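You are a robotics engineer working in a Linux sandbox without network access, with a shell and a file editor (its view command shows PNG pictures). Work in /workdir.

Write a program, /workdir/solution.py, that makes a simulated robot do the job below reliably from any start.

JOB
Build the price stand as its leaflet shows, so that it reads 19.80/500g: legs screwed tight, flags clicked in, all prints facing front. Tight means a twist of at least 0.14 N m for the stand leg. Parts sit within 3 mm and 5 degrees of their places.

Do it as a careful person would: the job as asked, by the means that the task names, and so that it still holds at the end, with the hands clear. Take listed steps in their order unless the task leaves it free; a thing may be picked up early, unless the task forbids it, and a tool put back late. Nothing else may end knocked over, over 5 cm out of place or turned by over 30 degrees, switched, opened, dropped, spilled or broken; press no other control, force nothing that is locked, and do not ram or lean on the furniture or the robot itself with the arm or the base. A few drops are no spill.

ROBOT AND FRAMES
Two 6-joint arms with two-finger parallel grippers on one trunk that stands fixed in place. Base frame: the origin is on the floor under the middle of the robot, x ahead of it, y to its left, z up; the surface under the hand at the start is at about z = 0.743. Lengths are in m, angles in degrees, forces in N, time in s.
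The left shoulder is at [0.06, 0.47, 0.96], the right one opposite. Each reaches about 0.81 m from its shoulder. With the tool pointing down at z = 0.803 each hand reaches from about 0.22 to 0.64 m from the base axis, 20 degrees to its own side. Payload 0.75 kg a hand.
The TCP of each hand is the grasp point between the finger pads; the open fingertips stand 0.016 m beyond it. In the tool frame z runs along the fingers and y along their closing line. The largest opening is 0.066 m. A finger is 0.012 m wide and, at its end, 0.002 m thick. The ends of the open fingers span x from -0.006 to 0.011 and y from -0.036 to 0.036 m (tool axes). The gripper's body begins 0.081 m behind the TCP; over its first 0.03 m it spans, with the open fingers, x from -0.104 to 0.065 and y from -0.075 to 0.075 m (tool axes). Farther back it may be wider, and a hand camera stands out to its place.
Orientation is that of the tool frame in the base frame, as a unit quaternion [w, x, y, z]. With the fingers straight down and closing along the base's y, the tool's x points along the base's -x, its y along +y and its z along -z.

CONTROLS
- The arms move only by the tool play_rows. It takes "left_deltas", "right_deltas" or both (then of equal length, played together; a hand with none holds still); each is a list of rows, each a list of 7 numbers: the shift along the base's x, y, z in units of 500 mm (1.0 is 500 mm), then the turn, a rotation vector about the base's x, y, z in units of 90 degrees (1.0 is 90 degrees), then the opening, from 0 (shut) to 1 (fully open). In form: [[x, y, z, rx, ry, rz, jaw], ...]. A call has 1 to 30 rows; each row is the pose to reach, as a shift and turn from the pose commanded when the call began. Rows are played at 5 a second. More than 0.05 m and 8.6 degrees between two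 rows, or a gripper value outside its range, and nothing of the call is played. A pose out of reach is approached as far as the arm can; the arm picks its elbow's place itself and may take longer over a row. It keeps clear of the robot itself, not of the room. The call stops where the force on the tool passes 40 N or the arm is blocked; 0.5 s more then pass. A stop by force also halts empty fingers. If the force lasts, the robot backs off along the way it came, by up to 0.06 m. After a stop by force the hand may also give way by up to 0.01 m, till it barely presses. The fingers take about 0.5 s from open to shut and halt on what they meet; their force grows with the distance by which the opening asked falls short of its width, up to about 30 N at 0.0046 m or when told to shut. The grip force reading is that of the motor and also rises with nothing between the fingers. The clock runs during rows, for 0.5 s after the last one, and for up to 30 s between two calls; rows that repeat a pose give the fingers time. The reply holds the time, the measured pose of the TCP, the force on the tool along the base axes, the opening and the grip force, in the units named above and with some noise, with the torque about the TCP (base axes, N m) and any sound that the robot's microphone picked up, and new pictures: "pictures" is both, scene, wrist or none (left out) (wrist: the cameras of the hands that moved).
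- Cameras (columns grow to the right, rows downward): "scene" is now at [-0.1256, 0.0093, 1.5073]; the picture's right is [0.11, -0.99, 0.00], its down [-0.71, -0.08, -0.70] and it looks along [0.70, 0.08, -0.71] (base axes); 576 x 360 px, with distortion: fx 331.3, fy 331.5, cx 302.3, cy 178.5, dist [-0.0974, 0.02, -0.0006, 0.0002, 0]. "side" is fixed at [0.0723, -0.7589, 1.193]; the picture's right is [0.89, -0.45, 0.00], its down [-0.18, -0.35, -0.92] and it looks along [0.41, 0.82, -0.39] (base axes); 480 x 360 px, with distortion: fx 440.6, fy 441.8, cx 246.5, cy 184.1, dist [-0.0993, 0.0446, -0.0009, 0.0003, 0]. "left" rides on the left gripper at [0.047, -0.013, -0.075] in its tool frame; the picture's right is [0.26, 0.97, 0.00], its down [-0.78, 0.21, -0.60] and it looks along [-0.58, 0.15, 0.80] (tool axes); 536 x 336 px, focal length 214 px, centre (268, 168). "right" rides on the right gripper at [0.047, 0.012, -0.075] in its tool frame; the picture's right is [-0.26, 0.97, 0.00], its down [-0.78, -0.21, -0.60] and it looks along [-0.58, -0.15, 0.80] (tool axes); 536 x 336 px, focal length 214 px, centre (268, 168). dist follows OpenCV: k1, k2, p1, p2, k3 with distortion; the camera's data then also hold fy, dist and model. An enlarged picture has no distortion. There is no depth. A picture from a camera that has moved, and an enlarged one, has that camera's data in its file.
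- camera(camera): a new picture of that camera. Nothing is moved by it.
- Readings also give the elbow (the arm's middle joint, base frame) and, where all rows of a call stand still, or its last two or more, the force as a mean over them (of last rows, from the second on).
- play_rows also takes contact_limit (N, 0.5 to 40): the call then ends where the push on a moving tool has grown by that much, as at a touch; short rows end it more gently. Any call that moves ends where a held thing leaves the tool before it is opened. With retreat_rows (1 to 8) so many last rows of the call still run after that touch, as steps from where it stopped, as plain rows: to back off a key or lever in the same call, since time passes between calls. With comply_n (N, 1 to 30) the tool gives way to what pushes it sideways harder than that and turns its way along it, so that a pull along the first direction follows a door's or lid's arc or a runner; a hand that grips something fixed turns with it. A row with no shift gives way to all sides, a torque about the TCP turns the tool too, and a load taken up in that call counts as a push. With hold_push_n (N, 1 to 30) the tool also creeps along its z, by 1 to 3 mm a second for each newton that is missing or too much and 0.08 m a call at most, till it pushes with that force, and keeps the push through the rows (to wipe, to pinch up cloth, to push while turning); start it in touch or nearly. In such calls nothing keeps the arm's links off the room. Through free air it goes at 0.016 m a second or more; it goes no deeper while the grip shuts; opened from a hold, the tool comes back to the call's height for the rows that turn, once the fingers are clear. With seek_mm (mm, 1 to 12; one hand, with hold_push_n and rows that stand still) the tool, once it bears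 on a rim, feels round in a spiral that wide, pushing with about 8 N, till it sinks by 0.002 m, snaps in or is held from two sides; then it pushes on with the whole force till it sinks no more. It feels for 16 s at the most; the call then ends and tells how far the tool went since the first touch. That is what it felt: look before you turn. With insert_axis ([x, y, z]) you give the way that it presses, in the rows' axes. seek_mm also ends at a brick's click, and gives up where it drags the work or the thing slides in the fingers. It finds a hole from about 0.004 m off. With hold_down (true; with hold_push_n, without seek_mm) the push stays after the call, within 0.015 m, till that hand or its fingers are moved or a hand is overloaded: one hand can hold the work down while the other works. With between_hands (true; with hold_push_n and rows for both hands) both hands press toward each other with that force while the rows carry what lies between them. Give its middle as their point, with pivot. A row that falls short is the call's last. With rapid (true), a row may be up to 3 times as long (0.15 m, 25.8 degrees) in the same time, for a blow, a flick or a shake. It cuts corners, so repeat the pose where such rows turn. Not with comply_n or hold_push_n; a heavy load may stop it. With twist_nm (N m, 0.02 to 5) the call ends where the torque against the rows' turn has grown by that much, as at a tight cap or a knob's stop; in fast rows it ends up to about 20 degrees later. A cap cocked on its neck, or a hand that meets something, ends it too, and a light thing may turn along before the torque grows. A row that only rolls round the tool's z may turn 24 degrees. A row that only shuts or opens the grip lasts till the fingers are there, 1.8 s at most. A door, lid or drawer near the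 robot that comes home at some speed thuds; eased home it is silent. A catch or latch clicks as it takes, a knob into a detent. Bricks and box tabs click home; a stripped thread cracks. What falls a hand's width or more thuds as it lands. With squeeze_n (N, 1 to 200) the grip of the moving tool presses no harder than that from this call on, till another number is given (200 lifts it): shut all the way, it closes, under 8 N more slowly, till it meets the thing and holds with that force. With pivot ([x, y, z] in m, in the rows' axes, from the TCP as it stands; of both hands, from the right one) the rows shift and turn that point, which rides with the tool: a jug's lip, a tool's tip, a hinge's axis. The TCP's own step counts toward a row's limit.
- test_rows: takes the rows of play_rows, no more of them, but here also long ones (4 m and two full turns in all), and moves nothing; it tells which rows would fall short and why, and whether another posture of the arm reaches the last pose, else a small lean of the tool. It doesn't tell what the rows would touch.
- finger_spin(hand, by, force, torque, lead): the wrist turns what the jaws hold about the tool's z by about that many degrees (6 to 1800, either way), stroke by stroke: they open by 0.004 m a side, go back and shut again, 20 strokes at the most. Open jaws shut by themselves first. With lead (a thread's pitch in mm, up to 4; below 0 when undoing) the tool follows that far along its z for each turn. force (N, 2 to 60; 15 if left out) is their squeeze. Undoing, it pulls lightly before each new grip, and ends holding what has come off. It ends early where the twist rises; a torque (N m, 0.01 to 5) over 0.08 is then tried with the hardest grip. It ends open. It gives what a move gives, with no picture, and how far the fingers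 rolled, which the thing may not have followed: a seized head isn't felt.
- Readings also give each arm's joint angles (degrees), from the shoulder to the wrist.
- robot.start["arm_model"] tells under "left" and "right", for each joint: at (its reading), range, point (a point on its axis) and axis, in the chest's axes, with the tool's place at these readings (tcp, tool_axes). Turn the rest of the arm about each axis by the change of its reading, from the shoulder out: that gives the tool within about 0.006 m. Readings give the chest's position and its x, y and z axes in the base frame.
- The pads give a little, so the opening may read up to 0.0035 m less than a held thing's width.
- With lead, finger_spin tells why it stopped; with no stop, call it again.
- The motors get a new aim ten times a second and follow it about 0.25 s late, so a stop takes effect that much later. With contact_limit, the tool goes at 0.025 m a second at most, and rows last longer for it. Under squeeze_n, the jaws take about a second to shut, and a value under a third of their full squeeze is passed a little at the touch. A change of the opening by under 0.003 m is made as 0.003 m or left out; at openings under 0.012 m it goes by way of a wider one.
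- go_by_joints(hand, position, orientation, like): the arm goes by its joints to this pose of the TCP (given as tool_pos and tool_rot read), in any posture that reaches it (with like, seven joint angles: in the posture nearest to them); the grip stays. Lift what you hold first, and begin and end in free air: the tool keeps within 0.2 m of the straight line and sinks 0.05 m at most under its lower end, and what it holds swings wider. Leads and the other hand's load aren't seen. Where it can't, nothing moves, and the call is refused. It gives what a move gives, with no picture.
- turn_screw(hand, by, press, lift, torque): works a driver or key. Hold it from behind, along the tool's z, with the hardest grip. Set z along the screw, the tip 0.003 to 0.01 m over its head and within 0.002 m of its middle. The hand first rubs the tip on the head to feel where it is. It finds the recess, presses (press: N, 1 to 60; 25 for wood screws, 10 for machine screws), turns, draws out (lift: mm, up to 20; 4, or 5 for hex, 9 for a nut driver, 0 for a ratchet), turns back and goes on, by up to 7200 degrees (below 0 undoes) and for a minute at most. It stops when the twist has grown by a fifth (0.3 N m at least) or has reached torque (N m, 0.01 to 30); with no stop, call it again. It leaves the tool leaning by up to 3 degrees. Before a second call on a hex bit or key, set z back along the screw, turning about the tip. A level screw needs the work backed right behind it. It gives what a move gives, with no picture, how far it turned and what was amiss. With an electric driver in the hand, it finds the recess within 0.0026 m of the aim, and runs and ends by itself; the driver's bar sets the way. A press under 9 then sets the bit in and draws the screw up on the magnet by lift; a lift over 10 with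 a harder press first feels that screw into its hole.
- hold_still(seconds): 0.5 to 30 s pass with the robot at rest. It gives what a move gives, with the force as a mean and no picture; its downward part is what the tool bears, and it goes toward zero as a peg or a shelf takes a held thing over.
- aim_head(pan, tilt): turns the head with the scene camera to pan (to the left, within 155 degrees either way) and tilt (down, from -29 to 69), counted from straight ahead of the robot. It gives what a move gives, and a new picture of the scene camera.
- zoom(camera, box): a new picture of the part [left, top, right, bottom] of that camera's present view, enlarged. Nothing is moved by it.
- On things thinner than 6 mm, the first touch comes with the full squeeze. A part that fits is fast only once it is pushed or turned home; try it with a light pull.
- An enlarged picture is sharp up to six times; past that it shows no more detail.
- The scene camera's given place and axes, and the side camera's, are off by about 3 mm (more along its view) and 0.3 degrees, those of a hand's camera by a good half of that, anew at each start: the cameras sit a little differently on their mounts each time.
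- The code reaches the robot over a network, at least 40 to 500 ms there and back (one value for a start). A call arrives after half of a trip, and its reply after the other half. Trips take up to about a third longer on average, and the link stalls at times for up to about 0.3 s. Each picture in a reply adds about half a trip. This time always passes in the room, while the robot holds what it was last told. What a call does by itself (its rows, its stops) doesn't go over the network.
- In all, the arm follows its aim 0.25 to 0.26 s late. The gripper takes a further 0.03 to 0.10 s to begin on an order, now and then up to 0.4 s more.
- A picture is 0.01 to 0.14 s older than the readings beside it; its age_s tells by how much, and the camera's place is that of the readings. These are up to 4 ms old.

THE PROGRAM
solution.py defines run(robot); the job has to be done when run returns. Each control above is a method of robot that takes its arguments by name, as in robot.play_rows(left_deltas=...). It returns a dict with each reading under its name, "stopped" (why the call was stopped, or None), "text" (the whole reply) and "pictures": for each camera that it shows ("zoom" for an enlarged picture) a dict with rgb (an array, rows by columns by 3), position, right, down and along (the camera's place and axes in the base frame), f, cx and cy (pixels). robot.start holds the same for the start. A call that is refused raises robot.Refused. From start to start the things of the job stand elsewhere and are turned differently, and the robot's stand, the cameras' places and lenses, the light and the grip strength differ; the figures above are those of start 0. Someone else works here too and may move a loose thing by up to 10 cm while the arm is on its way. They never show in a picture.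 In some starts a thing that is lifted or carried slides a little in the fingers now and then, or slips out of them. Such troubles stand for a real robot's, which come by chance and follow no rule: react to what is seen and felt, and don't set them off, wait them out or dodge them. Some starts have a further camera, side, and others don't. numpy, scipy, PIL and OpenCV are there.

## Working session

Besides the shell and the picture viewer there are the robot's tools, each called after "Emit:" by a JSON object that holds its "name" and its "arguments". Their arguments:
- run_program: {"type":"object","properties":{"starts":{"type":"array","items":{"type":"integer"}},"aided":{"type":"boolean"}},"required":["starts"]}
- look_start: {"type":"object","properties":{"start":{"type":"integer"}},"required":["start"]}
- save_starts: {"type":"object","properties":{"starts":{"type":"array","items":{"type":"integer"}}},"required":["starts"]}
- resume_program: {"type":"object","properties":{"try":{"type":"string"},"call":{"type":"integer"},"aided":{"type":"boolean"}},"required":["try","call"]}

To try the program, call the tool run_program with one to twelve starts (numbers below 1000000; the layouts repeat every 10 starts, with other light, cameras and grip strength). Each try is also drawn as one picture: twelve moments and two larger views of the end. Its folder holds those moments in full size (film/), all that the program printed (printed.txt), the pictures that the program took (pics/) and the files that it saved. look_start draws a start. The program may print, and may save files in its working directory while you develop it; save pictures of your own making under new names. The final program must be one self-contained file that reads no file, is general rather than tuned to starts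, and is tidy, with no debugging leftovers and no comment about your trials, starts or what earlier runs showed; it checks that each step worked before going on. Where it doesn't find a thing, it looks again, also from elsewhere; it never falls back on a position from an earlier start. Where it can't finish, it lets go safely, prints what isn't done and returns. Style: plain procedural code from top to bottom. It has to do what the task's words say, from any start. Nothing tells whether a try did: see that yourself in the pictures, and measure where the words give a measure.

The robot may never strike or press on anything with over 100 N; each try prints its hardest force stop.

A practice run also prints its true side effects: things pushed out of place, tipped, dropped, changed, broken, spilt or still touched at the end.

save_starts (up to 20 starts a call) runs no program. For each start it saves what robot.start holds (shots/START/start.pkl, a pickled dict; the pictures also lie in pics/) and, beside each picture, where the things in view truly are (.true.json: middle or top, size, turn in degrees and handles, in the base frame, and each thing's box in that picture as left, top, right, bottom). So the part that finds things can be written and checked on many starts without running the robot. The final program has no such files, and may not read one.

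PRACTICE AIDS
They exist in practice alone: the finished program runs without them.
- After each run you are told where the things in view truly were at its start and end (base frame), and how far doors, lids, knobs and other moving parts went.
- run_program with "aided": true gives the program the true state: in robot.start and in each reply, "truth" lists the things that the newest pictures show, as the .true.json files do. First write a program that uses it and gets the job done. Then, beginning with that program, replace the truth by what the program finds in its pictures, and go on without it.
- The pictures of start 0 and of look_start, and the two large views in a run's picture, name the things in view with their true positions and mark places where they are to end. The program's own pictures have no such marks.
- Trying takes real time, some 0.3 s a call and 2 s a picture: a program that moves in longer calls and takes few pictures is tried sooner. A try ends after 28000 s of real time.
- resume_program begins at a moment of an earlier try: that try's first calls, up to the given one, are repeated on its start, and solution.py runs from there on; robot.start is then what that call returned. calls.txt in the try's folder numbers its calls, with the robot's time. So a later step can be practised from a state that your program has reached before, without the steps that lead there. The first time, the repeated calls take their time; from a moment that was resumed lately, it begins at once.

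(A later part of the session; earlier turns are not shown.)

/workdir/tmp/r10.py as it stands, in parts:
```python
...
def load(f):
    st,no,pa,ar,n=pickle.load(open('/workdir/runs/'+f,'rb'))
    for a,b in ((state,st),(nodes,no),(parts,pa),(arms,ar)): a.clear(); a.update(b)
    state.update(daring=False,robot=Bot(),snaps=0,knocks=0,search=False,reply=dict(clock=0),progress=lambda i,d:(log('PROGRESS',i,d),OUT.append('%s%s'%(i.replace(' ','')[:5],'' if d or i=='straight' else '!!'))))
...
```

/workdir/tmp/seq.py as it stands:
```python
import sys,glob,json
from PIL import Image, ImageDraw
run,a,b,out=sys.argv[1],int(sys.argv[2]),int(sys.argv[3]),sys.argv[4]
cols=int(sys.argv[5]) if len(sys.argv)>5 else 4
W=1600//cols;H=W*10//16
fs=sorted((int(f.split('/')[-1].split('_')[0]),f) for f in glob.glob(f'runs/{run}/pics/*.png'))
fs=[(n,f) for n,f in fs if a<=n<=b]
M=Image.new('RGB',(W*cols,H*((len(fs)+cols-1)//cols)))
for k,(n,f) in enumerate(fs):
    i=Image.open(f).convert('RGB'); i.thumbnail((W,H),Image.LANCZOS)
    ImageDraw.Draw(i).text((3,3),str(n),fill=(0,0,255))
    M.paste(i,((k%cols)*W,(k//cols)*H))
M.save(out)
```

```bash
cd /workdir; cat > tmp/gaps.py <<'E'
import glob,sys,json
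for pat in sys.argv[1:]:
  for d in sorted(glob.glob('runs/'+pat)):
    L=[l.split() for l in open(d+'/calls.txt') if l[0].isdigit()]
    out=[]
    for k in range(1,len(L)):
        if k>130 and L[k][3]=='zoom' and L[k-1][3]=='zoom':
            g=float(L[k][1])-float(L[k-1][1])
            if g>0.95: out.append('%d(%.1f)'%(k+1,g))
    print(d[5:],len(L),len(out),' '.join(out[:14]))
E
python3 tmp/gaps.py 062_start291 062_start293 054_start267 '06[78]_*'; sed -n 1,30p solution.py; grep -n "def snap" -A16 solution.py
```

```text
062_start291 367 0 
062_start293 2194 1054 132(4.0) 135(1.0) 137(1.0) 139(1.0) 143(5.4) 144(1.0) 145(1.0) 147(1.1) 148(1.0) 149(1.0) 150(1.0) 257(11.2) 258(1.2) 259(1.1)
054_start267 70 0 
067_start295 1136 0 
067_start296 965 1 650(1.1)
067_start297 877 0 
067_start299 984 0 
067_start300 940 3 799(1.0) 836(1.0) 920(1.0)
067_start301 922 0 
067_start302 870 0 
067_start303 1005 0 
068_start304 1019 0 
068_start305 968 0 
068_start306 938 0 
068_start307 850 0 
068_start308 1170 0 
068_start309 999 0 
068_start311 940 0 
068_start313 994 0 
"""Builds the price stand of the leaflet so that it reads 19.80/500g.

Lengths are in mm. Poses are 4 x 4 matrices in the frame of the work board: its origin is the
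middle of the board's top, x points away from the robot, y to the left and z up.
"""
import cv2
import numpy as np
from scipy.optimize import linear_sum_assignment
from scipy.spatial.transform import Rotation

DEG = np.pi / 180
EX, EY, EZ = np.eye(3)
HANDS = ("left", "right")
OTHER = {"left": "right", "right": "left"}
SIDE = {"left": 1, "right": -1}
rng = np.random.default_rng(0)


# ---------------------------------------------------------------------------- poses

def unit(v):
    return v / np.maximum(np.linalg.norm(v, axis=-1, keepdims=True), 1e-12)


def rot(v):
    v = np.array(v, float)
    return Rotation.from_rotvec(v.reshape(-1, 3)).as_matrix().reshape(v.shape[:-1] + (3, 3))


def rotvec(R):
697:def snap(camera, box):
698-    reply = state["robot"].zoom(camera=camera.split()[0], box=[int(b) for b in box])
699-    return make_view(camera, reply["pictures"]["zoom"])
700-
701-
702-def make_view(camera, picture):
703-    view = {key: picture[key] for key in ("rgb", "f", "cx", "cy")}
704-    tones = cv2.GaussianBlur(np.sqrt(view["rgb"].astype(np.float32) + 4), (0, 0), 0.7)
705-    grain = np.median(np.linalg.norm(tones[::3, 2:] - tones[::3, :-2], axis=2)) / 2
706-    view.update(camera=camera, T=where(camera), tones=tones, grain=grain, fields={},
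707-                balls=robot_balls())
708-    return view
709-
710-
711-def box_round(camera, points, most=6.0, border=6):
712-    """The part of a camera's picture that holds the points, enlarged at most so many times."""
713-    size = np.array(state["lens"][camera]["rgb"].shape[1::-1])
```

```bash
cd /workdir; cat > tmp/gaps.py <<'E'
import glob,sys,json
for pat in sys.argv[1:]:
  for d in sorted(glob.glob('runs/'+pat)):
    P=[]
    for f in glob.glob(d+'/pics/*_zoom.json'):
        j=json.load(open(f)); P.append((int(f.split('/')[-1].split('_')[0]),j['f'],j['cx'],j['cy'],j['position'][2]))
    P.sort(); out=[]
    head=[p for p in P if p[4]>1.45]
    for a,b in zip(head,head[1:]):
        if b[0]==a[0]+1 and a[1]<1100 and abs(a[1]-b[1])<15 and abs(a[2]-b[2])<8 and abs(a[3]-b[3])<8 and (not out or a[0]>out[-1]+6): out.append(a[0])
    print(d[5:],len(P),out[:20])
E
python3 tmp/gaps.py 062_start291 062_start293 054_start267 '06[78]_*'
```

```text
062_start291 179 [17, 395]
062_start293 1820 [18, 69, 292, 396, 497, 599, 697, 797, 897, 996, 1095, 1193, 1292, 1390, 1489, 1587, 1685, 1783, 1882, 1980]
054_start267 50 [16, 78]
067_start295 639 [16]
067_start296 528 [17, 686]
067_start297 450 [17]
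067_start299 520 [17]
067_start300 508 [19]
067_start301 511 [18]
067_start302 464 [17]
067_start303 550 [17]
068_start304 559 [17]
068_start305 531 [16]
068_start306 496 [17]
068_start307 451 [17]
068_start308 600 [17]
068_start309 531 [17, 363]
068_start311 528 [17]
068_start313 549 [17]
```

```bash
cd /workdir; python3 tmp/seq.py 067_start296 668 692 tmp/s1.png 5; python3 tmp/seq.py 068_start309 345 370 tmp/s2.png 5
```

```text
(no output)
```

View /workdir/tmp/s1.png

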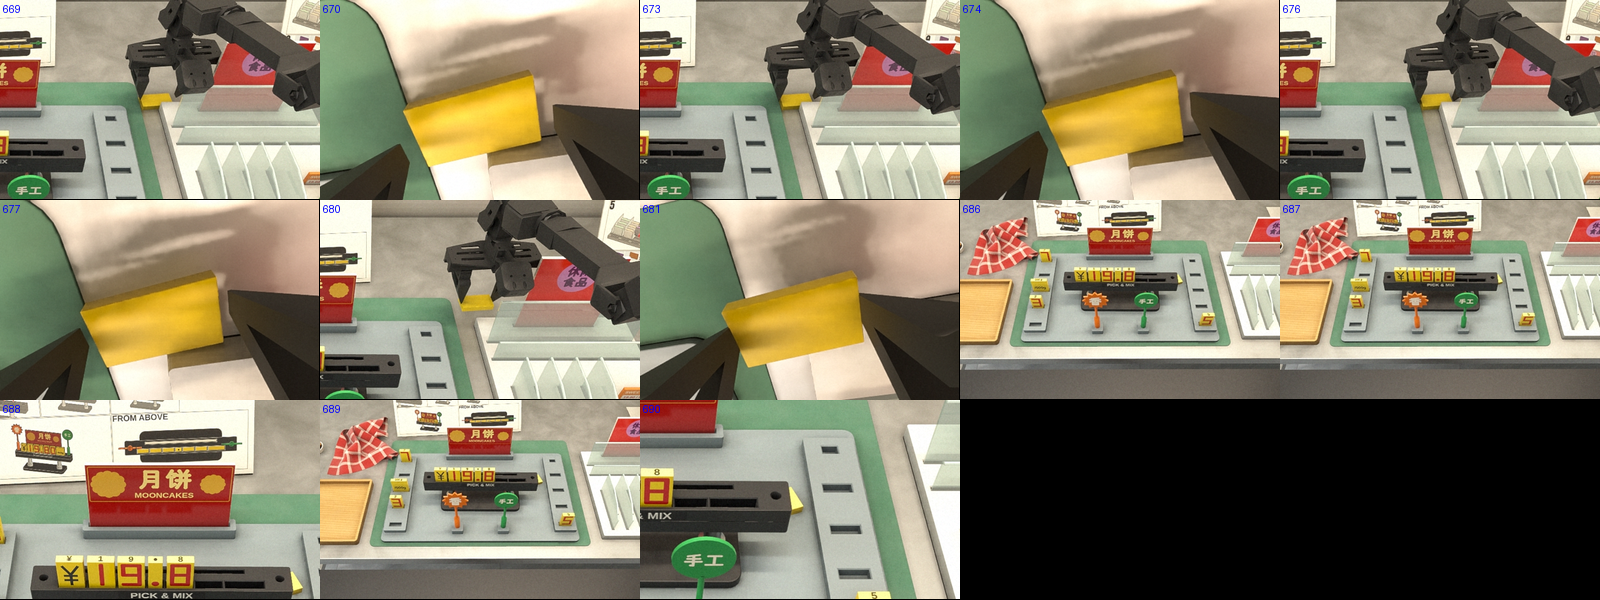

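View /workdir/tmp/s2.png

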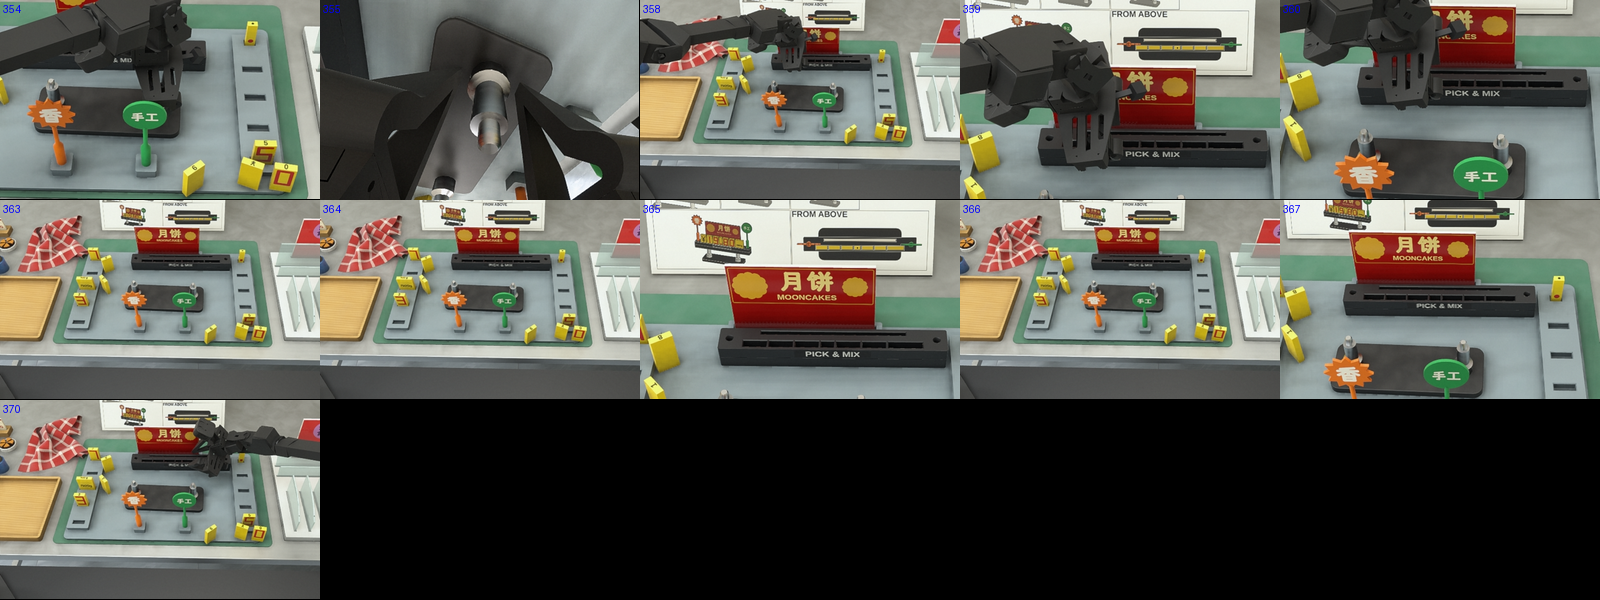

